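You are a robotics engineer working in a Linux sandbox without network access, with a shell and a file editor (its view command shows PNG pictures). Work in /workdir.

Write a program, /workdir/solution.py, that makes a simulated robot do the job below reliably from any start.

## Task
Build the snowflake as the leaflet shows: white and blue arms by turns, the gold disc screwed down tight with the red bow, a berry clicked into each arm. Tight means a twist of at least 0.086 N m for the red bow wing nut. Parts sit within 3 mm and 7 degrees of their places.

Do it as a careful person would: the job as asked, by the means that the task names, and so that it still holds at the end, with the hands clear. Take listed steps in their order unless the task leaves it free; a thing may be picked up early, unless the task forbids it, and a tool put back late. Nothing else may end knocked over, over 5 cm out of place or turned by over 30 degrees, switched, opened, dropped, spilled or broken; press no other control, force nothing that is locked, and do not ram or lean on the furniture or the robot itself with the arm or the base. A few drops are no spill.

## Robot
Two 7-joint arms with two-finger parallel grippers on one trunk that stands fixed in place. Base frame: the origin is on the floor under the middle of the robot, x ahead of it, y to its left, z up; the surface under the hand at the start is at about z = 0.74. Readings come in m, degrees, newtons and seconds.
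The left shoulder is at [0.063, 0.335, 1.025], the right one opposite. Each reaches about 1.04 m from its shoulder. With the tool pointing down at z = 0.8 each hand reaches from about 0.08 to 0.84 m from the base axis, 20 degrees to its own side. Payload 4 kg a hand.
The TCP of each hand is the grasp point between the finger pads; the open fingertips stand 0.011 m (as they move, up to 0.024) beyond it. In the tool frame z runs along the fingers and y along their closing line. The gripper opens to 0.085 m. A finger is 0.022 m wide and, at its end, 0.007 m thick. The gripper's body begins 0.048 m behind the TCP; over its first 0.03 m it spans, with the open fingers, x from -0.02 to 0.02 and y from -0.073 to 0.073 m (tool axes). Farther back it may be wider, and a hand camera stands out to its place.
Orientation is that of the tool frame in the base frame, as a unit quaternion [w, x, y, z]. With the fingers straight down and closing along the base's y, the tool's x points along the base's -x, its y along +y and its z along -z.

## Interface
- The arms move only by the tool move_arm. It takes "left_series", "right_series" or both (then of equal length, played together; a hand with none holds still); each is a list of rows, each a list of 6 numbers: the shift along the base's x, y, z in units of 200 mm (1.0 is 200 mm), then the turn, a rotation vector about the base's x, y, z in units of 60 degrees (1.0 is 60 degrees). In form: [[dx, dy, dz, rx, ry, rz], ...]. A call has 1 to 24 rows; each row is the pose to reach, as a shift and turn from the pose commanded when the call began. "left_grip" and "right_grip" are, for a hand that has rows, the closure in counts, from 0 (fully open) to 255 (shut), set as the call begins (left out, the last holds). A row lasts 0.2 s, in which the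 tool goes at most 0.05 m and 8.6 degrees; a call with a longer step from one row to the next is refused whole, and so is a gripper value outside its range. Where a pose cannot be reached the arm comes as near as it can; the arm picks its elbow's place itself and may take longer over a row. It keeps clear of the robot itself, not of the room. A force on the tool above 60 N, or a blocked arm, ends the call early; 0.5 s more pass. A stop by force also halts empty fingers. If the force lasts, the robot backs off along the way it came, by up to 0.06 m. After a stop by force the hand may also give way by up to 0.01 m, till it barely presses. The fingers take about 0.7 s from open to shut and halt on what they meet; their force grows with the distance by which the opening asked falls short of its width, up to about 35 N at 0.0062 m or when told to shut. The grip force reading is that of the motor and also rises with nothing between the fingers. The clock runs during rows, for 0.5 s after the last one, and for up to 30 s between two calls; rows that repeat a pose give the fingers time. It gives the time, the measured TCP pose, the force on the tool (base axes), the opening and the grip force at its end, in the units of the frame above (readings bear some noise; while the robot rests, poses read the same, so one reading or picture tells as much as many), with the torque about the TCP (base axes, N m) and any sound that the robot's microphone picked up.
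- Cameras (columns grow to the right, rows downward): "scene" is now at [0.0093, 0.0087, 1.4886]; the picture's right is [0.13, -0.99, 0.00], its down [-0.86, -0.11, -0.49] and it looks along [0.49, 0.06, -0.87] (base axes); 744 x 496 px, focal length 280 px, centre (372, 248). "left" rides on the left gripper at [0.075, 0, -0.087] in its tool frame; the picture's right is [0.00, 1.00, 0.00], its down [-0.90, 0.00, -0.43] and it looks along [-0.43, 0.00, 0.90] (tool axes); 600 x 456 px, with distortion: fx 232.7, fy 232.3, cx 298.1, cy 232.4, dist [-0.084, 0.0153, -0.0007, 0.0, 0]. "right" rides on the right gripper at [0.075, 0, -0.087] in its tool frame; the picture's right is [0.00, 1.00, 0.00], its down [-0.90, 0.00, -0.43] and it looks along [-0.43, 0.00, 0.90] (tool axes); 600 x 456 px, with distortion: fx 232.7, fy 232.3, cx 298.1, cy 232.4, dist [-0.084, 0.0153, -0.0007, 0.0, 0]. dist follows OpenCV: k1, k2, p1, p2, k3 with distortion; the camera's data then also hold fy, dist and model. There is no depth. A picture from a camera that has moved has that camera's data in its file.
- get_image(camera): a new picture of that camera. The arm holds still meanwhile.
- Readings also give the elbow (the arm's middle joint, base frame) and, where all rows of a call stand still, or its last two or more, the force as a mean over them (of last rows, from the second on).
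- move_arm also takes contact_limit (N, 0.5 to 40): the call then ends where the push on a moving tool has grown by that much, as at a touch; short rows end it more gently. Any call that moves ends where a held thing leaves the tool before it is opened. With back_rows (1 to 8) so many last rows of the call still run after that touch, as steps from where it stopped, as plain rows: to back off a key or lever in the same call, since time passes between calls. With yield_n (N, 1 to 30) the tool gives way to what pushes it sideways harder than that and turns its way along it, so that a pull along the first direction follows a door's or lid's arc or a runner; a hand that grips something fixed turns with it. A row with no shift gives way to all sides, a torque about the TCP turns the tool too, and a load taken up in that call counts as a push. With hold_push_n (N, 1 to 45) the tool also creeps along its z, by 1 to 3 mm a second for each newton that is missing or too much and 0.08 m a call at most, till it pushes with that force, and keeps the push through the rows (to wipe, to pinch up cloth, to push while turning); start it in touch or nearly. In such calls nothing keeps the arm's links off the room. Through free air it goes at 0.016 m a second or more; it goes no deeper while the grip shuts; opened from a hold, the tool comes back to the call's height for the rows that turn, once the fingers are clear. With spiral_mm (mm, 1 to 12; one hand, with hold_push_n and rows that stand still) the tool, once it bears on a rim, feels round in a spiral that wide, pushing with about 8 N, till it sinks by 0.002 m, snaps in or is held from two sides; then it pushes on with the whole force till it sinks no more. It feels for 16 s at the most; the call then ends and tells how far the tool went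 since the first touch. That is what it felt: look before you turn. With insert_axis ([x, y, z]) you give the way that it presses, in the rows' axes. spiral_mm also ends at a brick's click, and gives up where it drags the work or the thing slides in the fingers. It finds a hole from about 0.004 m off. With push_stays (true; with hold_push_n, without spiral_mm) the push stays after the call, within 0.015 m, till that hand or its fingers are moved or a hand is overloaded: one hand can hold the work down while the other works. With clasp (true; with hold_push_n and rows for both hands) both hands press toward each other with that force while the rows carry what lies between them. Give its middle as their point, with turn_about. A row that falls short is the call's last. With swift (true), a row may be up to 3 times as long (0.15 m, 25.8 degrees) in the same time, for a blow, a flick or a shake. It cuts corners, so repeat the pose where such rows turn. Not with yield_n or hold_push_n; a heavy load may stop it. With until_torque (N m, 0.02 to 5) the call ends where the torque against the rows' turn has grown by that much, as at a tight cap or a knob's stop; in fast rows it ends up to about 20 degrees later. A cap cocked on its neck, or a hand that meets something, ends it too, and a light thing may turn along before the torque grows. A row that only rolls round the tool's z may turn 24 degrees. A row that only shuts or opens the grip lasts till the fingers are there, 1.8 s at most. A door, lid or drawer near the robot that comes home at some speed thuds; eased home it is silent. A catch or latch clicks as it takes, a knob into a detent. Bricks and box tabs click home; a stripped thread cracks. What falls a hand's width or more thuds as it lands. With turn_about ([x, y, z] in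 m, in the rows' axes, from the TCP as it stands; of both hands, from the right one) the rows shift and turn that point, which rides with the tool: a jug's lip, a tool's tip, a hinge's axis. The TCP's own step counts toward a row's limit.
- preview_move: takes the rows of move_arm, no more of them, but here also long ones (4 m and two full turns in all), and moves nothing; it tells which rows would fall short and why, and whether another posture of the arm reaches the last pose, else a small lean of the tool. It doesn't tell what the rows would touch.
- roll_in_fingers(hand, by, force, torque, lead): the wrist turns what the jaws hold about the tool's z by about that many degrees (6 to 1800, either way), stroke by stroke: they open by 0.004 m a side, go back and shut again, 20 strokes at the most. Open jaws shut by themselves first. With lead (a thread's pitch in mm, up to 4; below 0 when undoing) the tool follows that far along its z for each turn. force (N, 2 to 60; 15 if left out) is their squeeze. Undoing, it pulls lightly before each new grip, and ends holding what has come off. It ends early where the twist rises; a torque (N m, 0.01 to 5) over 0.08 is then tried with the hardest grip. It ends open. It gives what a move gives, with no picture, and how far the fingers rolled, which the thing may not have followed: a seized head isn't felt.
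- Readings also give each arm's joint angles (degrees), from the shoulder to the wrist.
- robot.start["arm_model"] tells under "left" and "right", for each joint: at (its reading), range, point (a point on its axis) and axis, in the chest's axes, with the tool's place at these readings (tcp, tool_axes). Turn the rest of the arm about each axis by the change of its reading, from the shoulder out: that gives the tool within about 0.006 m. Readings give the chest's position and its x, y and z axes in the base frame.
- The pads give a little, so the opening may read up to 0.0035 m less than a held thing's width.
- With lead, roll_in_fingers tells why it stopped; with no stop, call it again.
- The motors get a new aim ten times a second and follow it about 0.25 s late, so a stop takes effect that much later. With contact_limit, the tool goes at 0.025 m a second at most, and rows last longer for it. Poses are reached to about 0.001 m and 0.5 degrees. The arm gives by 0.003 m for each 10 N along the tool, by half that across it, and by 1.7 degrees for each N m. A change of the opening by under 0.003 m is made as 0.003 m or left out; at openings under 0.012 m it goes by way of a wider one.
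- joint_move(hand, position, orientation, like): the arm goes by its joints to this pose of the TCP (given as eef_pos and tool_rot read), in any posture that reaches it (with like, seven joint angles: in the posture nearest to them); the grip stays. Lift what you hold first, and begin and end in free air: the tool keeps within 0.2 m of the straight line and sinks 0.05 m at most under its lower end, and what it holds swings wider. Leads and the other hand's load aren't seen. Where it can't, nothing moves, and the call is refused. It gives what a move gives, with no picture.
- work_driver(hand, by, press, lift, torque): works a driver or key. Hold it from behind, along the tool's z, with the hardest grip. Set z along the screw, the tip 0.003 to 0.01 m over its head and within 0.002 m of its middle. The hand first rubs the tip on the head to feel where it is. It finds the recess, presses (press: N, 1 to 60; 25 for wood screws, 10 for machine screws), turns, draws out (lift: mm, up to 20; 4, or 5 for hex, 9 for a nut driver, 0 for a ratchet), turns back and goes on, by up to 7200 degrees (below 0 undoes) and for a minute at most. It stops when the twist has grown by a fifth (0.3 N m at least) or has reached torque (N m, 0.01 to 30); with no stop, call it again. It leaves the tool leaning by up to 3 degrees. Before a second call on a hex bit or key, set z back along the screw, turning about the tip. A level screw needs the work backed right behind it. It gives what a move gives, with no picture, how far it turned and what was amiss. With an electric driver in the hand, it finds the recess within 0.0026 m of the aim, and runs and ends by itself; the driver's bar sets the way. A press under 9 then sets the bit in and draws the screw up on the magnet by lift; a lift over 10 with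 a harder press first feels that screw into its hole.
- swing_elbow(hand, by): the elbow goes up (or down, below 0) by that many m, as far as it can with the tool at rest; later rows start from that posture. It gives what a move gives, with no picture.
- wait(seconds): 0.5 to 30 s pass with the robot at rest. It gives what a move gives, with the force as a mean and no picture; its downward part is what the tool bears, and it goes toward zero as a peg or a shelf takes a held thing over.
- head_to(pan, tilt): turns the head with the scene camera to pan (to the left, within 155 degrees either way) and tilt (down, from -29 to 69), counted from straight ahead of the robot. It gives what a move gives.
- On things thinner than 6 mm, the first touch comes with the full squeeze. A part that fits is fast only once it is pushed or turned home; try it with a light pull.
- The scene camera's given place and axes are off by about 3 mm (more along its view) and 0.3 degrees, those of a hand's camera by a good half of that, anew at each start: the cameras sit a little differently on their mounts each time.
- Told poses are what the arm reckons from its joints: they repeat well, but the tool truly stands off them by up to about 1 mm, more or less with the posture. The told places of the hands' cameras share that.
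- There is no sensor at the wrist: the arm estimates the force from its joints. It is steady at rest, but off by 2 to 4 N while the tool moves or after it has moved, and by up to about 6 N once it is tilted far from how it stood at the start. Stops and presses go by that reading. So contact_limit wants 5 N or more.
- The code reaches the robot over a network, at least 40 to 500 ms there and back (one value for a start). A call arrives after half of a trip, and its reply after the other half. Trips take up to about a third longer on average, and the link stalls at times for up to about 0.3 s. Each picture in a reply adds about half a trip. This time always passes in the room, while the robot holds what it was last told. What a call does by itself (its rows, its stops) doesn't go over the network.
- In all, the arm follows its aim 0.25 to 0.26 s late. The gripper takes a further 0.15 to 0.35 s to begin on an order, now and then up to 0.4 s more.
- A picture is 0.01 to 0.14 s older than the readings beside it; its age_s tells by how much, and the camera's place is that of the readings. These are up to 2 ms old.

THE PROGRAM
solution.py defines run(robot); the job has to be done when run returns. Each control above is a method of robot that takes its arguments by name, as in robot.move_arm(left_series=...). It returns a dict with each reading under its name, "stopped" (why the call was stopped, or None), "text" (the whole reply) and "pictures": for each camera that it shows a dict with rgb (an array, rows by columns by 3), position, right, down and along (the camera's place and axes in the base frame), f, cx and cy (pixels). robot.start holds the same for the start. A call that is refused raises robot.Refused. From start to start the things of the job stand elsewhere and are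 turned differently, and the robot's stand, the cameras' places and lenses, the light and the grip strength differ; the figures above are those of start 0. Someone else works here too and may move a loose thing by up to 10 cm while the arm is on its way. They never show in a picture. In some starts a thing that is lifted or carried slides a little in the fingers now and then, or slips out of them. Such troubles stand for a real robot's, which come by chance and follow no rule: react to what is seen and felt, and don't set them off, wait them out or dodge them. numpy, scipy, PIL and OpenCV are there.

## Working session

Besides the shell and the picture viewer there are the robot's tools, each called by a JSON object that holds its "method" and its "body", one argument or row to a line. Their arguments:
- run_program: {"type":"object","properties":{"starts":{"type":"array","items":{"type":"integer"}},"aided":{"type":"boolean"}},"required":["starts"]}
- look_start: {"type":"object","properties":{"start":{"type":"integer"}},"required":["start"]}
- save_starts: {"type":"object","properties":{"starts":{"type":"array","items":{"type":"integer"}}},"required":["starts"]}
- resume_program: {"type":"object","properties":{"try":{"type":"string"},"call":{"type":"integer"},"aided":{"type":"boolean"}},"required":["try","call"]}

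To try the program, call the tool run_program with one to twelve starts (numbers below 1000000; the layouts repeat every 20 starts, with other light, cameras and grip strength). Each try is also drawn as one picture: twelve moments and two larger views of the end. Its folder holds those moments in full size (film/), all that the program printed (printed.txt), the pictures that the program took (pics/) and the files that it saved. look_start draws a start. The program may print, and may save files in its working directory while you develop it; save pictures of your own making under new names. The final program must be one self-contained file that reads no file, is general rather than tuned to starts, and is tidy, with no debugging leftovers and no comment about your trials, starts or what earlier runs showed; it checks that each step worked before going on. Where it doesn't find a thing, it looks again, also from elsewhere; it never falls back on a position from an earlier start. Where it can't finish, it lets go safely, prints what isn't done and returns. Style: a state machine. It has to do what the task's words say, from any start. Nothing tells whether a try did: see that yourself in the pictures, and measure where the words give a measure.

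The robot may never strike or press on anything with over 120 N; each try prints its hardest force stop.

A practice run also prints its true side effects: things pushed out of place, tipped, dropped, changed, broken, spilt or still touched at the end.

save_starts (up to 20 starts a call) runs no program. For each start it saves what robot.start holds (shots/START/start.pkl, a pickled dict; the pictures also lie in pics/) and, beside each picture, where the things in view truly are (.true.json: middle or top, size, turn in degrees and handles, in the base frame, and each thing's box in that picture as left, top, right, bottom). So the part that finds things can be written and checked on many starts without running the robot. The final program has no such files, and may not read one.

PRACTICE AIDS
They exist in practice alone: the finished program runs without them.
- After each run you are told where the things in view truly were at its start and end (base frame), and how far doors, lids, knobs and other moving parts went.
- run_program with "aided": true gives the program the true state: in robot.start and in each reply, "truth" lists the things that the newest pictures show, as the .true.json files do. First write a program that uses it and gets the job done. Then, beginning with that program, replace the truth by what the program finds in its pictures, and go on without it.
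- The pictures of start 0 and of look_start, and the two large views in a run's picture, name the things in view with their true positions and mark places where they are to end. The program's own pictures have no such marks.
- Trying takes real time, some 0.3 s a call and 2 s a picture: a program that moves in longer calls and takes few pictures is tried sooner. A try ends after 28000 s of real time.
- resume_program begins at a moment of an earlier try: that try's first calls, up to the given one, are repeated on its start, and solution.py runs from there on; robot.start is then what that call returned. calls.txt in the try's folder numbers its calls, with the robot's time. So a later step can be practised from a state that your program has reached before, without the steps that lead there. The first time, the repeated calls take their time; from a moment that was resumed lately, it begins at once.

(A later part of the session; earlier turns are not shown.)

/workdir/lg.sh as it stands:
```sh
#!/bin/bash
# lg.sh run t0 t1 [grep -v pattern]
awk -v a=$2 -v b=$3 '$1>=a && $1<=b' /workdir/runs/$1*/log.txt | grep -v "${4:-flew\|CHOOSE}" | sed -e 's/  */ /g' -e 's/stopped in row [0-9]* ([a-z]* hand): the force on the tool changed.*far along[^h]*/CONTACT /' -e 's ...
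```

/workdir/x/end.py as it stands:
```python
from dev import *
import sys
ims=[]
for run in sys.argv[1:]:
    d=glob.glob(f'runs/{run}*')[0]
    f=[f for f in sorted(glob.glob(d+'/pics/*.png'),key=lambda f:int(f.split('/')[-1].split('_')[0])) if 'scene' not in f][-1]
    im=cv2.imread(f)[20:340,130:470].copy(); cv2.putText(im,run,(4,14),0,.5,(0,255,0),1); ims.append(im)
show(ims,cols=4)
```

```bash
cd /workdir && for r in 177 181 186; do echo == $r; grep -n "ALIGN\|INSPECT\|sight ('arm'\|FASTEN" runs/045_start$r/log.txt | sed -e 's/  */ /g' | awk '/FASTEN/{f=1} f' | cut -c1-120 | tail -22; done
```

```text
== 177
342: 374.3 FASTEN call 290 cpu 46
568: 707.3 FASTEN call 578 cpu 77
822:1026.1 ALIGN call 802 cpu 122
826:1033.6 sight ('arm', 5) [-0.9 -0.6 -0. ] ypr[-0.3 -0.3 -0.2] m 0.98 seen 0.67
828:1033.6 INSPECT call 806 cpu 122
833:1037.3 sight ('arm', 0) [0.1 1.1 0.4] ypr[1.2 0.1 0. ] m 0.98 seen 0.73
835:1037.3 sight ('arm', 2) [-0.6 0.1 0.6] ypr[ 1.2 -0.1 0.2] m 0.94 seen 0.75
837:1037.3 sight ('arm', 4) [-1. -0.8 -0. ] ypr[-1.3 -0.2 -0.1] m 0.97 seen 0.71
839:1037.3 sight ('arm', 3) [-0.5 -0.8 0.3] ypr[-0.9 -0.6 -0.6] m 0.96 seen 0.62
841:1037.3 sight ('arm', 5) [-1.3 -0. 0.3] ypr[-0.1 -0. 0.3] m 0.98 seen 0.71
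843:1037.3 sight ('arm', 1) [ 0.2 -0.3 0.1] ypr[-0.1 0.3 0.7] m 0.97 seen 0.79
== 181
329: 355.3 FASTEN call 281 cpu 39
501: 644.4 FASTEN call 524 cpu 64
579: 749.8 FASTEN call 602 cpu 76
657: 832.7 FASTEN call 670 cpu 86
763: 954.0 FASTEN call 763 cpu 104
874:1095.5 FASTEN call 869 cpu 123
886:1110.6 ALIGN call 882 cpu 123
890:1114.9 sight ('arm', 2) [-1.1 -0.7 0.3] ypr[-0.6 -0. -0.2] m 0.95 seen 0.68
892:1114.9 ALIGN call 885 cpu 123
896:1119.8 sight ('arm', 1) [ 0.4 -1.2 0.2] ypr[-0.5 0.8 0.1] m 0.91 seen 0.59
901:1126.4 sight ('arm', 1) [ 0.4 -0.1 0.2] ypr[1. 0.7 0.1] m 0.90 seen 0.59
903:1126.4 INSPECT call 895 cpu 124
908:1129.0 sight ('arm', 2) [-1.2 -1.1 0.6] ypr[-0.6 -0.2 -0.2] m 0.96 seen 0.74
910:1129.0 sight ('arm', 0) [1. 0.6 0.6] ypr[0.4 0.7 0.2] m 0.98 seen 0.75
912:1129.0 sight ('arm', 4) [-0.5 -0.3 0.3] ypr[-0.7 -0.1 -0.4] m 0.97 seen 0.72
914:1129.0 sight ('arm', 3) [-0. -0.5 0.1] ypr[-0.8 0.1 0.1] m 0.96 seen 0.73
916:1129.0 sight ('arm', 5) [-1.3 -0.5 0.2] ypr[-1.1 -0.1 0.4] m 0.97 seen 0.72
918:1129.0 sight ('arm', 1) [-0.8 -0. 0.4] ypr[1. 0. 0.2] m 0.95 seen 0.77
== 186
545: 798.9 FASTEN call 563 cpu 67
618: 902.1 FASTEN call 630 cpu 78
692:1013.0 FASTEN call 701 cpu 89
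767:1119.7 FASTEN call 771 cpu 100
780:1144.9 ALIGN call 788 cpu 100
784:1149.0 sight ('arm', 4) [-1.1 -1. 0.5] ypr[-0.6 0.2 -0.1] m 0.95 seen 0.66
789:1159.0 sight ('arm', 4) [-1. 0.3 0.3] ypr[ 0.8 0.1 -0.2] m 0.96 seen 0.66
791:1159.0 ALIGN call 800 cpu 101
795:1162.8 sight ('arm', 0) [1.1 1.1 0.4] ypr[0.9 0.3 0.2] m 0.90 seen 0.64
800:1172.6 sight ('arm', 0) [ 0.9 -0.7 0.7] ypr[-1.7 0.2 0.1] m 0.91 seen 0.60
802:1172.6 ALIGN call 812 cpu 101
806:1176.5 sight ('arm', 1) [0.2 1.9 0.4] ypr[ 1.5 0.8 -0.2] m 0.93 seen 0.62
811:1184.6 sight ('arm', 1) [0.4 0.1 0.6] ypr[-1.1 0.5 0.3] m 0.88 seen 0.60
813:1184.6 ALIGN call 822 cpu 101
817:1188.5 sight ('arm', 3) [-1.1 -0.7 0.2] ypr[-0.3 0. 0.1] m 0.95 seen 0.65
819:1188.5 INSPECT call 825 cpu 102
824:1192.5 sight ('arm', 2) [0.1 0.5 0.8] ypr[ 1.6 -0.1 -0.3] m 0.97 seen 0.72
826:1192.5 sight ('arm', 0) [ 0. -0.8 1.3] ypr[-2. 0.4 0.4] m 0.94 seen 0.78
828:1192.5 sight ('arm', 4) [-1.3 0.5 0.2] ypr[0.8 0.2 0.1] m 0.97 seen 0.71
830:1192.5 sight ('arm', 5) [-0. 0.6 0.5] ypr[-0.2 -0.1 0.6] m 0.96 seen 0.75
832:1192.5 sight ('arm', 1) [-1. -0.8 1.1] ypr[-1. 0.2 -0.4] m 0.95 seen 0.73
834:1192.5 sight ('arm', 3) [-1.2 -0.8 -0.4] ypr[-0.4 -0.4 0. ] m 0.97 seen 0.70
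```

{"method": "run_program", "body": {
  "starts": [180,188,189,190,191,192,193,194,195,196,197,198],
  "aided": true
}}

```text
start 180: the program ran to its end; ended at 1210 s after 915 calls; force stops 0; side effects: none; picture: runs/050_start180/film.png
truly, at the start (base frame, m): white snowflake arm middle [0.359, 0.387, 0.749], turned 97.0 degrees; blue snowflake arm middle [0.359, 0.235, 0.758], turned -90.0 degrees; white snowflake arm middle [0.359, 0.165, 0.758], turned -90.0 degrees; blue snowflake arm middle [0.346, -0.116, 0.758], turned -147.0 degrees; white snowflake arm middle [0.36, -0.235, 0.758], turned -90.0 degrees; blue snowflake arm middle [0.318, -0.332, 0.758], turned -173.0 degrees; gold cover disc middle [0.48, -0.19, 0.756], turned -90.0 degrees; red berry peg middle [0.463, 0.376, 0.746], turned 86.0 degrees; red berry peg middle [0.502, 0.276, 0.757], turned 70.0 degrees; red berry peg middle [0.58, 0.321, 0.746], turned -148.0 degrees; red berry peg middle [0.476, -0.054, 0.757], turned -78.0 degrees; red berry peg middle [0.416, -0.078, 0.757], turned 156.0 degrees; red berry peg middle [0.478, 0.175, 0.765], turned -90.0 degrees; red bow wing nut middle [0.501, -0.264, 0.756], turned 73.0 degrees; snowflake hub middle [0.378, 0.0, 0.769], turned -90.0 degrees; snowflake work board middle [0.388, 0.0, 0.751], turned -90.0 degrees
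truly, at the end (base frame, m): white snowflake arm middle [0.34, -0.061, 0.758], turned 147.0 degrees; blue snowflake arm middle [0.307, 0.003, 0.758], turned 87.0 degrees; white snowflake arm middle [0.344, 0.064, 0.758], turned 29.0 degrees; blue snowflake arm middle [0.413, -0.063, 0.758], turned -152.0 degrees; white snowflake arm middle [0.451, 0.0, 0.758], turned -90.0 degrees; blue snowflake arm middle [0.416, 0.062, 0.758], turned -31.0 degrees; gold cover disc middle [0.379, 0.001, 0.774], turned -89.0 degrees; red berry peg middle [0.335, -0.068, 0.77], turned -50.0 degrees; red berry peg middle [0.299, 0.004, 0.769], turned 36.0 degrees; red berry peg middle [0.34, 0.072, 0.769], turned -63.0 degrees; red berry peg middle [0.417, -0.071, 0.769], turned 71.0 degrees; red berry peg middle [0.421, 0.069, 0.769], turned 166.0 degrees; red berry peg middle [0.459, 0.0, 0.769], turned -87.0 degrees; red bow wing nut middle [0.379, 0.001, 0.788], turned 86.0 degrees
893 pick: the berry is not between the fingers
1209 The snowflake is built.
cpu 114

start 188: the program ran to its end; ended at 992 s after 792 calls; force stops 0; side effects: none; picture: runs/050_start188/film.png
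truly, at the start (base frame, m): white snowflake arm middle [0.555, 0.319, 0.757], turned -20.0 degrees; blue snowflake arm middle [0.509, 0.185, 0.758], turned -90.0 degrees; white snowflake arm middle [0.509, 0.115, 0.758], turned -90.0 degrees; blue snowflake arm middle [0.446, -0.168, 0.758], turned -127.0 degrees; white snowflake arm middle [0.482, -0.286, 0.758], turned 150.0 degrees; blue snowflake arm middle [0.444, -0.418, 0.756], turned -6.0 degrees; gold cover disc middle [0.63, -0.24, 0.756], turned -90.0 degrees; red berry peg middle [0.433, 0.275, 0.757], turned -3.0 degrees; red berry peg middle [0.668, 0.227, 0.757], turned -53.0 degrees; red berry peg middle [0.628, 0.215, 0.765], turned -90.0 degrees; red berry peg middle [0.658, 0.161, 0.757], turned -161.0 degrees; red berry peg middle [0.628, 0.155, 0.765], turned -90.0 degrees; red berry peg middle [0.628, 0.125, 0.765], turned -90.0 degrees; red bow wing nut middle [0.618, -0.311, 0.756], turned -136.0 degrees; snowflake hub middle [0.528, -0.05, 0.769], turned -90.0 degrees; snowflake work board middle [0.538, -0.05, 0.751], turned -90.0 degrees
truly, at the end (base frame, m): white snowflake arm middle [0.494, -0.113, 0.758], turned 152.0 degrees; blue snowflake arm middle [0.564, 0.013, 0.758], turned -30.0 degrees; white snowflake arm middle [0.6, -0.048, 0.758], turned -88.0 degrees; blue snowflake arm middle [0.566, -0.112, 0.758], turned -149.0 degrees; white snowflake arm middle [0.491, 0.013, 0.758], turned 31.0 degrees; blue snowflake arm middle [0.457, -0.051, 0.758], turned 91.0 degrees; gold cover disc middle [0.529, -0.05, 0.774], turned -89.0 degrees; red berry peg middle [0.49, -0.12, 0.769], turned -92.0 degrees; red berry peg middle [0.57, -0.119, 0.769], turned 166.0 degrees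; red berry peg middle [0.568, 0.02, 0.769], turned -88.0 degrees; red berry peg middle [0.609, -0.048, 0.77], turned -78.0 degrees; red berry peg middle [0.449, -0.051, 0.769], turned -90.0 degrees; red berry peg middle [0.487, 0.02, 0.769], turned -88.0 degrees; red bow wing nut middle [0.529, -0.049, 0.788], turned -30.0 degrees
990 The snowflake is built.
cpu 71

start 189: the program ran to its end; ended at 993 s after 801 calls; force stops 0; side effects: none; picture: runs/050_start189/film.png
truly, at the start (base frame, m): white snowflake arm middle [0.316, 0.39, 0.753], turned -169.0 degrees; blue snowflake arm middle [0.359, 0.235, 0.758], turned -90.0 degrees; white snowflake arm middle [0.359, 0.165, 0.758], turned -90.0 degrees; blue snowflake arm middle [0.341, -0.15, 0.758], turned 128.0 degrees; white snowflake arm middle [0.36, -0.235, 0.758], turned -90.0 degrees; blue snowflake arm middle [0.448, -0.36, 0.758], turned 68.0 degrees; gold cover disc middle [0.468, -0.191, 0.756], turned 119.0 degrees; red berry peg middle [0.262, 0.116, 0.757], turned 45.0 degrees; red berry peg middle [0.478, 0.295, 0.765], turned -90.0 degrees; red berry peg middle [0.478, 0.265, 0.765], turned -90.0 degrees; red berry peg middle [0.48, -0.054, 0.757], turned -100.0 degrees; red berry peg middle [0.518, 0.243, 0.757], turned 9.0 degrees; red berry peg middle [0.435, 0.241, 0.757], turned 64.0 degrees; red bow wing nut middle [0.278, -0.31, 0.756], turned -66.0 degrees; snowflake hub middle [0.378, 0.0, 0.769], turned -90.0 degrees; snowflake leaflet middle [0.663, 0.032, 0.873], turned -90.0 degrees
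truly, at the end (base frame, m): white snowflake arm middle [0.341, -0.061, 0.758], turned 149.0 degrees; blue snowflake arm middle [0.306, 0.001, 0.758], turned 90.0 degrees; white snowflake arm middle [0.341, 0.064, 0.758], turned 31.0 degrees; blue snowflake arm middle [0.415, 0.063, 0.758], turned -32.0 degrees; white snowflake arm middle [0.45, 0.001, 0.758], turned -89.0 degrees; blue snowflake arm middle [0.413, -0.061, 0.758], turned -150.0 degrees; gold cover disc middle [0.378, 0.001, 0.774], turned 119.0 degrees; red berry peg middle [0.297, 0.001, 0.77], turned -45.0 degrees; red berry peg middle [0.42, 0.07, 0.769], turned -89.0 degrees; red berry peg middle [0.458, 0.001, 0.769], turned -91.0 degrees; red berry peg middle [0.337, 0.071, 0.769], turned 114.0 degrees; red berry peg middle [0.336, -0.069, 0.769], turned -156.0 degrees; red berry peg middle [0.418, -0.068, 0.769], turned 75.0 degrees; red bow wing nut middle [0.378, 0.001, 0.788], turned -103.0 degrees
898 place: the left hand fell short: stopped in row 20 (left hand): the held thing left the tool; the commanded po
992 The snowflake is built.
cpu 105

start 190: the program ran to its end; ended at 1183 s after 926 calls; force stops 0; side effects: none; picture: runs/050_start190/film.png
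truly, at the start (base frame, m): white snowflake arm middle [0.322, 0.278, 0.758], turned 4.0 degrees; blue snowflake arm middle [0.453, 0.184, 0.758], turned -81.0 degrees; white snowflake arm middle [0.41, 0.115, 0.758], turned -90.0 degrees; blue snowflake arm middle [0.372, -0.171, 0.758], turned 176.0 degrees; white snowflake arm middle [0.341, -0.288, 0.758], turned 83.0 degrees; blue snowflake arm middle [0.483, -0.33, 0.758], turned 98.0 degrees; gold cover disc middle [0.53, -0.24, 0.756], turned -90.0 degrees; red berry peg middle [0.562, 0.334, 0.746], turned -176.0 degrees; red berry peg middle [0.605, 0.247, 0.747], turned 69.0 degrees; red berry peg middle [0.565, 0.246, 0.757], turned -60.0 degrees; red berry peg middle [0.579, 0.184, 0.757], turned -94.0 degrees; red berry peg middle [0.513, -0.11, 0.757], turned 45.0 degrees; red berry peg middle [0.528, 0.125, 0.765], turned -90.0 degrees; red bow wing nut middle [0.54, -0.424, 0.752], turned -74.0 degrees; snowflake hub middle [0.428, -0.05, 0.769], turned -90.0 degrees; snowflake work board middle [0.438, -0.05, 0.751], turned -90.0 degrees
truly, at the end (base frame, m): white snowflake arm middle [0.393, -0.113, 0.758], turned 150.0 degrees; blue snowflake arm middle [0.465, -0.114, 0.758], turned -151.0 degrees; white snowflake arm middle [0.394, 0.012, 0.758], turned 29.0 degrees; blue snowflake arm middle [0.466, 0.011, 0.758], turned -31.0 degrees; white snowflake arm middle [0.502, -0.052, 0.758], turned -90.0 degrees; blue snowflake arm middle [0.357, -0.049, 0.758], turned 89.0 degrees; gold cover disc middle [0.43, -0.051, 0.774], turned -91.0 degrees; red berry peg middle [0.349, -0.049, 0.769], turned -75.0 degrees; red berry peg middle [0.47, 0.018, 0.769], turned -115.0 degrees; red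 berry peg middle [0.469, -0.121, 0.769], turned 173.0 degrees; red berry peg middle [0.389, -0.12, 0.77], turned -171.0 degrees; red berry peg middle [0.39, 0.02, 0.769], turned -15.0 degrees; red berry peg middle [0.51, -0.052, 0.769], turned -92.0 degrees; red bow wing nut middle [0.429, -0.051, 0.788], turned -4.0 degrees
1182 The snowflake is built.
cpu 111

start 191: the program ran to its end; ended at 1423 s after 890 calls; force stops 0; side effects: none; picture: runs/050_start191/film.png
truly, at the start (base frame, m): white snowflake arm middle [0.455, 0.196, 0.758], turned 161.0 degrees; blue snowflake arm middle [0.509, 0.085, 0.758], turned -90.0 degrees; white snowflake arm middle [0.509, 0.015, 0.758], turned -90.0 degrees; blue snowflake arm middle [0.492, -0.263, 0.758], turned -35.0 degrees; white snowflake arm middle [0.51, -0.385, 0.758], turned -90.0 degrees; blue snowflake arm middle [0.609, -0.454, 0.758], turned -158.0 degrees; gold cover disc middle [0.63, -0.34, 0.756], turned -90.0 degrees; red berry peg middle [0.572, 0.15, 0.757], turned -13.0 degrees; red berry peg middle [0.664, 0.134, 0.757], turned 86.0 degrees; red berry peg middle [0.728, 0.119, 0.746], turned -38.0 degrees; red berry peg middle [0.615, -0.196, 0.757], turned 100.0 degrees; red berry peg middle [0.715, 0.095, 0.746], turned 12.0 degrees; red berry peg middle [0.663, 0.078, 0.757], turned -166.0 degrees; red bow wing nut middle [0.472, -0.527, 0.747], turned 177.0 degrees; snowflake hub middle [0.528, -0.15, 0.769], turned -90.0 degrees; snowflake work board middle [0.538, -0.15, 0.751], turned -90.0 degrees
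truly, at the end (base frame, m): white snowflake arm middle [0.493, -0.087, 0.758], turned 31.0 degrees; blue snowflake arm middle [0.563, -0.212, 0.758], turned -151.0 degrees; white snowflake arm middle [0.492, -0.213, 0.758], turned 150.0 degrees; blue snowflake arm middle [0.457, -0.149, 0.758], turned 90.0 degrees; white snowflake arm middle [0.601, -0.151, 0.758], turned -91.0 degrees; blue snowflake arm middle [0.565, -0.088, 0.758], turned -31.0 degrees; gold cover disc middle [0.529, -0.15, 0.774], turned -91.0 degrees; red berry peg middle [0.488, -0.08, 0.769], turned 175.0 degrees; red berry peg middle [0.567, -0.22, 0.769], turned -160.0 degrees; red berry peg middle [0.609, -0.151, 0.769], turned -106.0 degrees; red berry peg middle [0.488, -0.22, 0.769], turned -163.0 degrees; red berry peg middle [0.448, -0.149, 0.769], turned -74.0 degrees; red bow wing nut middle [0.529, -0.15, 0.788], turned 142.0 degrees; snowflake hub middle [0.529, -0.15, 0.769], turned -91.0 degrees; snowflake work board middle [0.538, -0.15, 0.751], turned -90.0 degrees
1421 The snowflake is built.
cpu 101

start 192: the program ran to its end; ended at 1228 s after 879 calls; force stops 0; side effects: none; picture: runs/050_start192/film.png
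truly, at the start (base frame, m): white snowflake arm middle [0.359, 0.268, 0.756], turned -81.0 degrees; blue snowflake arm middle [0.409, 0.135, 0.758], turned -90.0 degrees; white snowflake arm middle [0.409, 0.065, 0.758], turned -90.0 degrees; blue snowflake arm middle [0.358, -0.235, 0.758], turned -103.0 degrees; white snowflake arm middle [0.41, -0.335, 0.758], turned -90.0 degrees; blue snowflake arm middle [0.509, -0.448, 0.758], turned 8.0 degrees; gold cover disc middle [0.53, -0.29, 0.756], turned -90.0 degrees; red berry peg middle [0.333, 0.07, 0.757], turned -132.0 degrees; red berry peg middle [0.585, 0.185, 0.757], turned -51.0 degrees; red berry peg middle [0.528, 0.165, 0.765], turned -90.0 degrees; red berry peg middle [0.48, 0.139, 0.757], turned -158.0 degrees; red berry peg middle [0.566, 0.145, 0.757], turned 136.0 degrees; red berry peg middle [0.528, 0.075, 0.765], turned -90.0 degrees; red bow wing nut middle [0.404, -0.475, 0.747], turned -22.0 degrees; snowflake hub middle [0.428, -0.1, 0.769], turned -90.0 degrees; snowflake work board middle [0.438, -0.1, 0.751], turned -90.0 degrees
truly, at the end (base frame, m): white snowflake arm middle [0.5, -0.102, 0.758], turned -92.0 degrees; blue snowflake arm middle [0.463, -0.163, 0.758], turned -150.0 degrees; white snowflake arm middle [0.391, -0.161, 0.758], turned 148.0 degrees; blue snowflake arm middle [0.465, -0.038, 0.758], turned -31.0 degrees; white snowflake arm middle [0.393, -0.036, 0.758], turned 29.0 degrees; blue snowflake arm middle [0.355, -0.099, 0.758], turned 90.0 degrees; gold cover disc middle [0.428, -0.1, 0.774], turned -92.0 degrees; red berry peg middle [0.389, -0.029, 0.769], turned 44.0 degrees; red berry peg middle [0.387, -0.168, 0.769], turned -165.0 degrees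; red berry peg middle [0.469, -0.031, 0.769], turned -91.0 degrees; red berry peg middle [0.347, -0.099, 0.77], turned 45.0 degrees; red berry peg middle [0.467, -0.17, 0.77], turned 25.0 degrees; red berry peg middle [0.508, -0.102, 0.769], turned -94.0 degrees; red bow wing nut middle [0.428, -0.1, 0.788], turned -24.0 degrees; snowflake hub middle [0.428, -0.1, 0.769], turned -91.0 degrees; snowflake work board middle [0.438, -0.1, 0.751], turned -90.0 degrees
1226 The snowflake is built.
cpu 120

start 193: the program ran to its end; ended at 1281 s after 951 calls; force stops 0; side effects: none; picture: runs/050_start193/film.png
truly, at the start (base frame, m): white snowflake arm middle [0.462, 0.387, 0.749], turned -79.0 degrees; blue snowflake arm middle [0.409, 0.235, 0.758], turned -90.0 degrees; white snowflake arm middle [0.41, 0.165, 0.758], turned -90.0 degrees; blue snowflake arm middle [0.327, -0.153, 0.758], turned 105.0 degrees; white snowflake arm middle [0.409, -0.235, 0.758], turned -90.0 degrees; blue snowflake arm middle [0.369, -0.37, 0.755], turned 61.0 degrees; gold cover disc middle [0.53, -0.19, 0.756], turned -90.0 degrees; red berry peg middle [0.615, 0.354, 0.746], turned -7.0 degrees; red berry peg middle [0.632, 0.274, 0.746], turned 126.0 degrees; red berry peg middle [0.55, 0.295, 0.757], turned -104.0 degrees; red berry peg middle [0.549, -0.059, 0.757], turned 158.0 degrees; red berry peg middle [0.505, 0.237, 0.757], turned -66.0 degrees; red berry peg middle [0.568, 0.233, 0.757], turned -133.0 degrees; red bow wing nut middle [0.507, -0.319, 0.756], turned 0.0 degrees; snowflake leaflet middle [0.733, -0.063, 0.873], turned -99.0 degrees; snowflake hub middle [0.428, 0.0, 0.769], turned -90.0 degrees
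truly, at the end (base frame, m): white snowflake arm middle [0.393, -0.062, 0.758], turned 151.0 degrees; blue snowflake arm middle [0.464, -0.061, 0.758], turned -151.0 degrees; white snowflake arm middle [0.393, 0.064, 0.758], turned 29.0 degrees; blue snowflake arm middle [0.464, 0.063, 0.758], turned -30.0 degrees; white snowflake arm middle [0.502, 0.001, 0.758], turned -91.0 degrees; blue snowflake arm middle [0.357, 0.002, 0.758], turned 90.0 degrees; gold cover disc middle [0.429, 0.001, 0.774], turned -87.0 degrees; red berry peg middle [0.388, -0.069, 0.77], turned -158.0 degrees; red berry peg middle [0.389, 0.071, 0.769], turned -13.0 degrees; red berry peg middle [0.348, 0.002, 0.77], turned 43.0 degrees; red berry peg middle [0.468, -0.068, 0.769], turned -153.0 degrees; red bow wing nut middle [0.428, 0.001, 0.788], turned -154.0 degrees
169 place: the arm does not sit in its slot
197 pick: the white arm is not to be seen in the fingers
309 pick: the gold disc is not between the fingers
328 place: the right hand fell short: stopped in row 7 (right hand): the held thing left the tool; the commanded p
1178 place: the left hand fell short: stopped in row 22 (left hand): the held thing left the tool; the commanded po
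1280 The snowflake is built.
cpu 112

start 194: the program ran to its end; ended at 1124 s after 747 calls; force stops 0; side effects: none; picture: runs/050_start194/film.png
truly, at the start (base frame, m): white snowflake arm middle [0.385, 0.248, 0.758], turned -91.0 degrees; blue snowflake arm middle [0.359, 0.185, 0.758], turned -90.0 degrees; white snowflake arm middle [0.359, 0.115, 0.758], turned -90.0 degrees; blue snowflake arm middle [0.36, -0.215, 0.758], turned -90.0 degrees; white snowflake arm middle [0.36, -0.285, 0.758], turned -90.0 degrees; blue snowflake arm middle [0.36, -0.422, 0.756], turned 163.0 degrees; gold cover disc middle [0.48, -0.24, 0.756], turned -90.0 degrees; red berry peg middle [0.393, 0.324, 0.746], turned 144.0 degrees; red berry peg middle [0.478, 0.245, 0.765], turned -90.0 degrees; red berry peg middle [0.521, 0.212, 0.757], turned 165.0 degrees; red berry peg middle [0.478, 0.156, 0.765], turned -19.0 degrees; red berry peg middle [0.493, -0.101, 0.757], turned 108.0 degrees; red berry peg middle [0.478, 0.125, 0.765], turned -90.0 degrees; red bow wing nut middle [0.487, -0.384, 0.756], turned -49.0 degrees; snowflake hub middle [0.378, -0.05, 0.769], turned -90.0 degrees; snowflake work board middle [0.388, -0.05, 0.751], turned -90.0 degrees
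truly, at the end (base frame, m): white snowflake arm middle [0.45, -0.051, 0.758], turned -91.0 degrees; blue snowflake arm middle [0.413, -0.112, 0.758], turned -150.0 degrees; white snowflake arm middle [0.342, 0.013, 0.758], turned 30.0 degrees; blue snowflake arm middle [0.414, 0.014, 0.758], turned -30.0 degrees; white snowflake arm middle [0.34, -0.111, 0.758], turned 149.0 degrees; blue snowflake arm middle [0.306, -0.048, 0.758], turned 89.0 degrees; gold cover disc middle [0.378, -0.05, 0.774], turned -89.0 degrees; red berry peg middle [0.417, -0.12, 0.768], turned -94.0 degrees; red berry peg middle [0.337, 0.02, 0.769], turned -91.0 degrees; red berry peg middle [0.336, -0.119, 0.769], turned 75.0 degrees; red berry peg middle [0.418, 0.021, 0.769], turned -16.0 degrees; red berry peg middle [0.298, -0.048, 0.769], turned 94.0 degrees; red berry peg middle [0.458, -0.051, 0.769], turned -88.0 degrees; red bow wing nut middle [0.378, -0.049, 0.788], turned 132.0 degrees
1122 The snowflake is built.
cpu 78

start 195: the program ran to its end; ended at 1282 s after 844 calls; force stops 0; side effects: none; picture: runs/050_start195/film.png
truly, at the start (base frame, m): white snowflake arm middle [0.427, 0.261, 0.758], turned 25.0 degrees; blue snowflake arm middle [0.459, 0.135, 0.758], turned -90.0 degrees; white snowflake arm middle [0.459, 0.065, 0.758], turned -90.0 degrees; blue snowflake arm middle [0.442, -0.236, 0.758], turned 52.0 degrees; white snowflake arm middle [0.46, -0.335, 0.758], turned -90.0 degrees; blue snowflake arm middle [0.46, -0.405, 0.758], turned -90.0 degrees; gold cover disc middle [0.567, -0.29, 0.756], turned -150.0 degrees; red berry peg middle [0.509, 0.256, 0.757], turned 174.0 degrees; red berry peg middle [0.611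, 0.173, 0.757], turned -19.0 degrees; red berry peg middle [0.651, 0.214, 0.746], turned 122.0 degrees; red berry peg middle [0.578, 0.135, 0.765], turned -90.0 degrees; red berry peg middle [0.578, 0.105, 0.765], turned -90.0 degrees; red berry peg middle [0.539, 0.112, 0.757], turned 41.0 degrees; red bow wing nut middle [0.545, -0.413, 0.756], turned -101.0 degrees; snowflake hub middle [0.478, -0.1, 0.769], turned -90.0 degrees; snowflake work board middle [0.488, -0.1, 0.751], turned -90.0 degrees
truly, at the end (base frame, m): white snowflake arm middle [0.55, -0.1, 0.758], turned -90.0 degrees; blue snowflake arm middle [0.406, -0.1, 0.758], turned 91.0 degrees; white snowflake arm middle [0.441, -0.038, 0.758], turned 31.0 degrees; blue snowflake arm middle [0.514, -0.163, 0.758], turned -150.0 degrees; white snowflake arm middle [0.442, -0.162, 0.758], turned 150.0 degrees; blue snowflake arm middle [0.514, -0.037, 0.758], turned -30.0 degrees; gold cover disc middle [0.477, -0.101, 0.774], turned -150.0 degrees; red berry peg middle [0.437, -0.03, 0.769], turned -55.0 degrees; red berry peg middle [0.438, -0.169, 0.77], turned 84.0 degrees; red berry peg middle [0.518, -0.171, 0.77], turned -144.0 degrees; red berry peg middle [0.518, -0.03, 0.769], turned -90.0 degrees; red berry peg middle [0.559, -0.1, 0.769], turned -93.0 degrees; red berry peg middle [0.397, -0.101, 0.769], turned 45.0 degrees; red bow wing nut middle [0.477, -0.1, 0.788], turned -25.0 degrees; snowflake hub middle [0.477, -0.1, 0.769], turned -90.0 degrees
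139 place: the left hand fell short: stopped in row 9 (left hand): the held thing left the tool; the commanded pos
1280 The snowflake is built.
cpu 95

start 196: the program ran to its end; ended at 1110 s after 776 calls; force stops 0; side effects: none; picture: runs/050_start196/film.png
truly, at the start (base frame, m): white snowflake arm middle [0.379, 0.287, 0.753], turned 126.0 degrees; blue snowflake arm middle [0.359, 0.135, 0.758], turned -90.0 degrees; white snowflake arm middle [0.36, 0.065, 0.758], turned -90.0 degrees; blue snowflake arm middle [0.437, -0.199, 0.758], turned 76.0 degrees; white snowflake arm middle [0.359, -0.335, 0.758], turned -90.0 degrees; blue snowflake arm middle [0.391, -0.443, 0.758], turned -159.0 degrees; gold cover disc middle [0.48, -0.29, 0.756], turned -90.0 degrees; red berry peg middle [0.294, -0.021, 0.757], turned -12.0 degrees; red berry peg middle [0.532, 0.181, 0.757], turned -48.0 degrees; red berry peg middle [0.478, 0.165, 0.765], turned -90.0 degrees; red berry peg middle [0.583, 0.144, 0.746], turned 40.0 degrees; red berry peg middle [0.478, 0.105, 0.765], turned -90.0 degrees; red berry peg middle [0.446, 0.136, 0.757], turned -81.0 degrees; red bow wing nut middle [0.503, -0.466, 0.753], turned 22.0 degrees; snowflake hub middle [0.378, -0.1, 0.769], turned -90.0 degrees; snowflake work board middle [0.388, -0.1, 0.751], turned -90.0 degrees
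truly, at the end (base frame, m): white snowflake arm middle [0.342, -0.162, 0.758], turned 150.0 degrees; blue snowflake arm middle [0.306, -0.099, 0.758], turned 89.0 degrees; white snowflake arm middle [0.452, -0.099, 0.758], turned -90.0 degrees; blue snowflake arm middle [0.415, -0.161, 0.758], turned -150.0 degrees; white snowflake arm middle [0.343, -0.036, 0.758], turned 29.0 degrees; blue snowflake arm middle [0.414, -0.038, 0.758], turned -29.0 degrees; gold cover disc middle [0.379, -0.1, 0.774], turned -88.0 degrees; red berry peg middle [0.339, -0.029, 0.77], turned -169.0 degrees; red berry peg middle [0.297, -0.099, 0.77], turned -57.0 degrees; red berry peg middle [0.418, -0.03, 0.769], turned -90.0 degrees; red berry peg middle [0.338, -0.17, 0.77], turned -164.0 degrees; red berry peg middle [0.46, -0.099, 0.769], turned -90.0 degrees; red berry peg middle [0.419, -0.169, 0.769], turned -43.0 degrees; red bow wing nut middle [0.379, -0.1, 0.788], turned 157.0 degrees; snowflake hub middle [0.379, -0.1, 0.769], turned -90.0 degrees; snowflake work board middle [0.388, -0.1, 0.751], turned -90.0 degrees
1108 The snowflake is built.
cpu 93

start 197: the program ran to its end; ended at 1288 s after 800 calls; force stops 0; side effects: none; picture: runs/050_start197/film.png
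truly, at the start (base frame, m): white snowflake arm middle [0.418, 0.383, 0.755], turned -34.0 degrees; blue snowflake arm middle [0.409, 0.235, 0.758], turned -90.0 degrees; white snowflake arm middle [0.41, 0.165, 0.758], turned -90.0 degrees; blue snowflake arm middle [0.428, -0.135, 0.758], turned -121.0 degrees; white snowflake arm middle [0.409, -0.235, 0.758], turned -90.0 degrees; blue snowflake arm middle [0.439, -0.347, 0.758], turned 83.0 degrees; gold cover disc middle [0.53, -0.19, 0.756], turned -90.0 degrees; red berry peg middle [0.519, 0.395, 0.746], turned 135.0 degrees; red berry peg middle [0.528, 0.295, 0.765], turned -90.0 degrees; red berry peg middle [0.596, 0.281, 0.746], turned 71.0 degrees; red berry peg middle [0.528, 0.235, 0.765], turned -90.0 degrees; red berry peg middle [0.612, 0.227, 0.746], turned -62.0 degrees; red berry peg middle [0.48, 0.222, 0.757], turned -112.0 degrees; red bow wing nut middle [0.567, -0.282, 0.756], turned 177.0 degrees; snowflake hub middle [0.428, 0.0, 0.769], turned -90.0 degrees; snowflake work board middle [0.438, 0.0, 0.751], turned -90.0 degrees
truly, at the end (base frame, m): white snowflake arm middle [0.389, -0.064, 0.758], turned 150.0 degrees; blue snowflake arm middle [0.462, -0.063, 0.758], turned -149.0 degrees; white snowflake arm middle [0.388, 0.062, 0.758], turned 31.0 degrees; blue snowflake arm middle [0.461, 0.062, 0.758], turned -30.0 degrees; white snowflake arm middle [0.498, 0.0, 0.758], turned -89.0 degrees; blue snowflake arm middle [0.353, -0.001, 0.758], turned 90.0 degrees; gold cover disc middle [0.425, -0.001, 0.774], turned -88.0 degrees; red berry peg middle [0.344, -0.001, 0.769], turned -146.0 degrees; red berry peg middle [0.506, 0.0, 0.769], turned -89.0 degrees; red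 berry peg middle [0.466, -0.07, 0.77], turned -97.0 degrees; red berry peg middle [0.465, 0.07, 0.769], turned -90.0 degrees; red berry peg middle [0.385, -0.072, 0.769], turned 166.0 degrees; red berry peg middle [0.384, 0.069, 0.769], turned 107.0 degrees; red bow wing nut middle [0.425, -0.001, 0.788], turned -174.0 degrees
355 place: the right hand fell short: stopped in row 5 (right hand): the held thing left the tool; the commanded p
1286 The snowflake is built.
cpu 95

start 198: the program ran to its end; ended at 1030 s after 824 calls; force stops 0; side effects: none; picture: runs/050_start198/film.png
truly, at the start (base frame, m): white snowflake arm middle [0.488, 0.32, 0.756], turned -55.0 degrees; blue snowflake arm middle [0.459, 0.185, 0.758], turned -90.0 degrees; white snowflake arm middle [0.459, 0.115, 0.758], turned -90.0 degrees; blue snowflake arm middle [0.448, -0.205, 0.758], turned -67.0 degrees; white snowflake arm middle [0.46, -0.285, 0.758], turned -90.0 degrees; blue snowflake arm middle [0.399, -0.386, 0.758], turned 159.0 degrees; gold cover disc middle [0.58, -0.24, 0.756], turned -90.0 degrees; red berry peg middle [0.611, 0.343, 0.746], turned -140.0 degrees; red berry peg middle [0.578, 0.245, 0.765], turned -90.0 degrees; red berry peg middle [0.666, 0.206, 0.746], turned -83.0 degrees; red berry peg middle [0.535, 0.176, 0.757], turned 115.0 degrees; red berry peg middle [0.578, 0.155, 0.765], turned -90.0 degrees; red berry peg middle [0.631, 0.173, 0.757], turned -87.0 degrees; red bow wing nut middle [0.594, -0.424, 0.752], turned 121.0 degrees; snowflake hub middle [0.478, -0.05, 0.769], turned -90.0 degrees; snowflake work board middle [0.488, -0.05, 0.751], turned -90.0 degrees
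truly, at the end (base frame, m): white snowflake arm middle [0.55, -0.052, 0.758], turned -91.0 degrees; blue snowflake arm middle [0.407, -0.05, 0.758], turned 90.0 degrees; white snowflake arm middle [0.442, 0.013, 0.758], turned 29.0 degrees; blue snowflake arm middle [0.512, -0.113, 0.758], turned -152.0 degrees; white snowflake arm middle [0.441, -0.113, 0.758], turned 149.0 degrees; blue snowflake arm middle [0.516, 0.01, 0.758], turned -33.0 degrees; gold cover disc middle [0.478, -0.051, 0.774], turned -89.0 degrees; red berry peg middle [0.438, 0.021, 0.769], turned 127.0 degrees; red berry peg middle [0.398, -0.05, 0.77], turned -174.0 degrees; red berry peg middle [0.436, -0.12, 0.769], turned 175.0 degrees; red berry peg middle [0.516, -0.12, 0.77], turned -115.0 degrees; red bow wing nut middle [0.478, -0.05, 0.788], turned 97.0 degrees
84 place: the right hand fell short: stopped in row 1 (right hand): the held thing left the tool; the commanded p
1029 The snowflake is built.
cpu 90
```

```bash
cd /workdir && python3 x/jud.py 050 | cut -c1-200; grep -h "repose" runs/050*/log.txt; W=200 ./lg.sh 050_start193 145 200 | cut -c1-200; ./py x/end.py 050_start191 050_start193 050_start198 050_start197
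```

```text
180 hub [1. 1.] -1.0 y [ 0.3 -0.3  0.1 -0.7 -1.5 -1.3] yaw [ 1.  0.  0. -2. -2. -1.] max arm 1.9 berry 2.4 | abs arm 3.2 berry 4.4
188 hub [1. 1.] 1.0 y [-0.2 -0.6  0.6  0.7  0.4 -0.7] yaw [ 1. -1.  0.  0.  1.  0.] max arm 1.2 berry 1.7 | abs arm 2.1 berry 2.4
189 hub [0. 1.] 0.0 y [ 0.  -1.   0.5  0.  -1.  -0.7] yaw [ 1. -2.  1.  0. -1.  0.] max arm 1.1 berry 1.9 | abs arm 1.8 berry 2.0
190 hub [ 1. -1.] -1.0 y [ 0.3  0.2  0.1 -0.7  1.1  0.9] yaw [1. 0. 0. 0. 1. 0.] max arm 1.2 berry 1.6 | abs arm 2.8 berry 2.5
191 hub [1. 0.] -1.0 y [ 0.3  1.1  0.9  0.3  0.7 -0.3] yaw [0. 0. 2. 1. 1. 0.] max arm 1.4 berry 1.9 | abs arm 1.5 berry 1.4
192 hub [0. 0.] -1.0 y [-0.7  0.2 -0.4  0.3 -0.3  0.1] yaw [-1.  0.  0.  1. -1.  1.] max arm 0.9 berry 1.4 | abs arm 2.0 berry 2.2
193 hub [0. 1.] 0.0 y [ 0.  -0.2 -1.2 -1.   1.2  0.2] yaw [-1.  0. -1.  0.  1. -1.] max arm 1.9 berry 1.4 | abs arm 2.3 berry 2.2
194 hub [0. 1.] 0.0 y [-2.   0.3  0.2 -1.  -1.9 -1.2] yaw [-1.  0.  0. -1. -1.  0.] max arm 2.0 berry 2.2 | abs arm 2.4 berry 2.2
195 hub [-1.  0.] 0.0 y [ 0.  -0.5  0.2  0.   0.7  0.5] yaw [0. 0. 1. 1. 0. 0.] max arm 1.1 berry 1.7 | abs arm 1.0 berry 1.1
196 hub [1. 0.] 0.0 y [ 1.   0.7 -0.8 -1.  -1.   0.7] yaw [ 0.  1. -1. -1.  0.  0.] max arm 1.6 berry 1.6 | abs arm 2.1 berry 1.7
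197 hub [-3. -1.] 0.0 y [1.  0.3 0.5 0.  0.3 1. ] yaw [1. 0. 1. 0. 0. 1.] max arm 1.3 berry 1.1 | abs arm 4.0 berry 3.7
198 hub [0. 0.] -1.0 y [-0.7 -1.7  0.9  1.2  0.7 -0.8] yaw [ 0. -2.  0.  1.  0. -1.] max arm 2.0 berry 1.6 | abs arm 3.1 berry 2.5
[ 0.1 -0.1 -0. ] [0.7 0.8 0.9]
  80.2    repose left [-18.   5.   4. 110.  -0.  65.  22.]
  78.4    repose left [-16.   5.   7. 110.  -1.  65.  23.]
  31.7    repose left [-22.   5.   0. 110.  -0.  65.  22.]
 145.7 look 25 call 101 left [461.4 385.2 822.9] ypr[-44.6 -0.3 -179.6] gap 0.0573
 145.7 revised white [460.8 386.8 757.2] ypr[11.1 0.8 -0. ] t1 m 0.98 [0.99 0.97]
 145.7 plan white [460.8 386.8 757.2] ypr[11.1 0.8 -0. ] d0.17 left cost 3.6 g3.2 key ('arm', 4) tool [461. 386.8 772.2] ypr[11.1 0.8 180. ] place [393.2 -60.3 767. ] ypr[-120. 0. 0.]
 145.7 PICK call 101 cpu 18
 151.3 sink 27.6 of 28.0 [-0.3 0.2 0.4] None 
 151.3 look 26 call 105 left [462.9 387.4 772.1] ypr[11.2 0.6 180. ] gap 0.0573
 152.7 grip 48.0 -> 48.8 0.5
 156.0 grip 45.0 -> 45.1 0.1
 157.4 look 27 call 110 left [462.4 387.3 823.1] ypr[11.2 0.5 179.9] gap 0.0456
 157.4 held [-1.2 0.3 15.8] ypr[0.4 -0.1 -180. ] m 0.93 [0.94 0.81]
 157.4 PLACE call 110 cpu 18
 162.6 look 28 call 113 left [393.4 -62.1 812.4] ypr[-119.7 0. 179.9] gap 0.0456
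 162.6 held [-1. 0.3 15.5] ypr[0.4 0.7 179.9] m 0.75 [0.74 0.94]
 162.6 seat ('arm', 4) [393.6 -60.2 767. ] ypr[-119.8 0. 0. ] m 0.96 seen 0.22
 163.6 look 29 call 115 left [393.1 -61.6 802.6] ypr[-119.7 -0. 179.9] gap 0.0456
 163.6 held [-0.9 0.3 15.5] ypr[0.4 0.7 -180. ] m 0.92 [0.92 0.94]
 163.6 seat ('arm', 4) [393.6 -60.2 767. ] ypr[-119.8 0. 0. ] m 0.99 seen 0.15
 164.5 look 30 call 117 left [393.3 -60.3 802.6] ypr[-119.7 0. 179.9] gap 0.0456
 164.5 held [-0.9 0.2 15.5] ypr[0.4 0.7 -180. ] m 0.94 [0.94 0.94]
 164.5 seat ('arm', 4) [393.6 -60.2 767. ] ypr[-119.8 0. 0. ] m 0.99 seen 0.15
 166.8 sink 19.7 of 19.5 [-0.7 -1.2 0.8] None 
 168.1 grip 57.0 -> 56.8 0.0
 169.4 look 31 call 121 left [393.7 -60.6 832.7] ypr[-119.7 0. -180. ] gap 0.0568
 169.4 seat ('arm', 4) [393.2 -59.7 767. ] ypr[-120.1 0. 0. ] m 0.80 seen 0.63
 169.4 sight ('arm', 4) [2.1 -2.5 10.2] ypr[-1.8 12.8 10.2] m 0.97 seen 1.00
 169.4 look 32 call 122 left [393.6 -60.6 832.5] ypr[-119.7 0. -180. ] gap 0.0568
 169.4 seat ('arm', 4) [393.2 -59.7 767. ] ypr[-120. 0. 0.] m 0.94 seen 0.53
 169.4 sight ('arm', 4) [2.2 -2.6 10.4] ypr[-1.8 12.8 10.3] m 0.97 seen 1.00
 169.4 look 33 call 123 left [393.6 -60.5 832.5] ypr[-119.7 0. 180. ] gap 0.0568
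 169.4 seat ('arm', 4) [393.2 -59.7 767. ] ypr[-120. 0. 0.] m 0.93 seen 0.53
 169.4 sight ('arm', 4) [2.2 -2.6 10.4] ypr[-1.7 12.7 10.2] m 0.96 seen 1.00
 169.4 ** place: the arm does not sit in its slot
 169.4 RECOVER call 123 cpu 18
 170.8 look 34 call 125 left [393.5 -60.5 834.4] ypr[-119.7 0.1 180. ] gap 0.0568
 170.8 saw whi[390, -61, 778]t17 blu[330, -152, 767]t0 dis[529, -190, 749]t1 missing []
 170.8 plan white [389.7 -60.5 777.7] ypr[-121.8 12.8 11.1] d0.16 left cost 0.7 g0.0 key ('arm', 4) tool [388. -61. 783.4] ypr[58.2 -12.8 168.9] place [393.2 -59.7 767. ] ypr[-120. 0. 0.]
 170.8 APPROACH call 125 cpu 19
 178.6 look 35 call 129 left [389.1 -59.4 833.5] ypr[58.3 -13.1 168.9] gap 0.0568
 178.6 saw whi[390, -59, 778]t17 dis[529, -190, 749]t1 ber[554, -60, 757]t91 missing []
 183.0 look 36 call 132 left [390.1 -59.7 833.6] ypr[1.6 -16.2 -175.5] gap 0.0568
 183.0 revised white [390.3 -59.7 776. ] ypr[-121.9 12.4 10.8] t16 m 0.97 [0.97 1. ]
 183.0 plan white [390.3 -59.7 776. ] ypr[-121.9 12.4 10.8] d0.16 left cost 0.3 g0.0 key ('arm', 4) tool [388.7 -60.2 781.8] ypr[58.1 -12.4 169.2] place [393.2 -59.7 767. ] ypr[-120. 0. 0.]
 183.0 PICK call 132 cpu 21
 191.2 sink 28.6 of 28.0 [-0.8 0.7 1.7] None 
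 191.2 look 37 call 139 left [389.7 -57.9 781.5] ypr[58.2 -12.5 169.1] gap 0.0568
 194.2 grip 48.0 -> 48.3 0.5
 196.0 grip 45.0 -> 45.6 0.4
 197.4 look 38 call 145 left [389.5 -59.7 832.6] ypr[58. -12.2 169.5] gap 0.0451
 197.4 ** pick: the white arm is not to be seen in the fingers
 197.4 RECOVER call 145 cpu 21
 198.5 look 39 call 147 left [389.7 -59.8 834.4] ypr[58. -12.2 169.5] gap 0.0451
 198.5 ADOPT white [395.7 -60.5 764.7] ypr[-118.2 -2.3 -1. ]
 198.5 saw dis[529, -190, 749]t1 ber[554, -60, 756]t92 missing []
 198.5 plan blue [330.1 -151.7 767. ] ypr[-164.8 0.3 -0.1] d0.16 left cost 0.5 g0.0 key ('arm', 1) tool [330.1 -151.7 773. ] ypr[15.2 -0.3 -179.9] place [463.3 61.5 767. ] ypr[60. 0. 0.]
 198.5 APPROACH call 147 cpu 22
```

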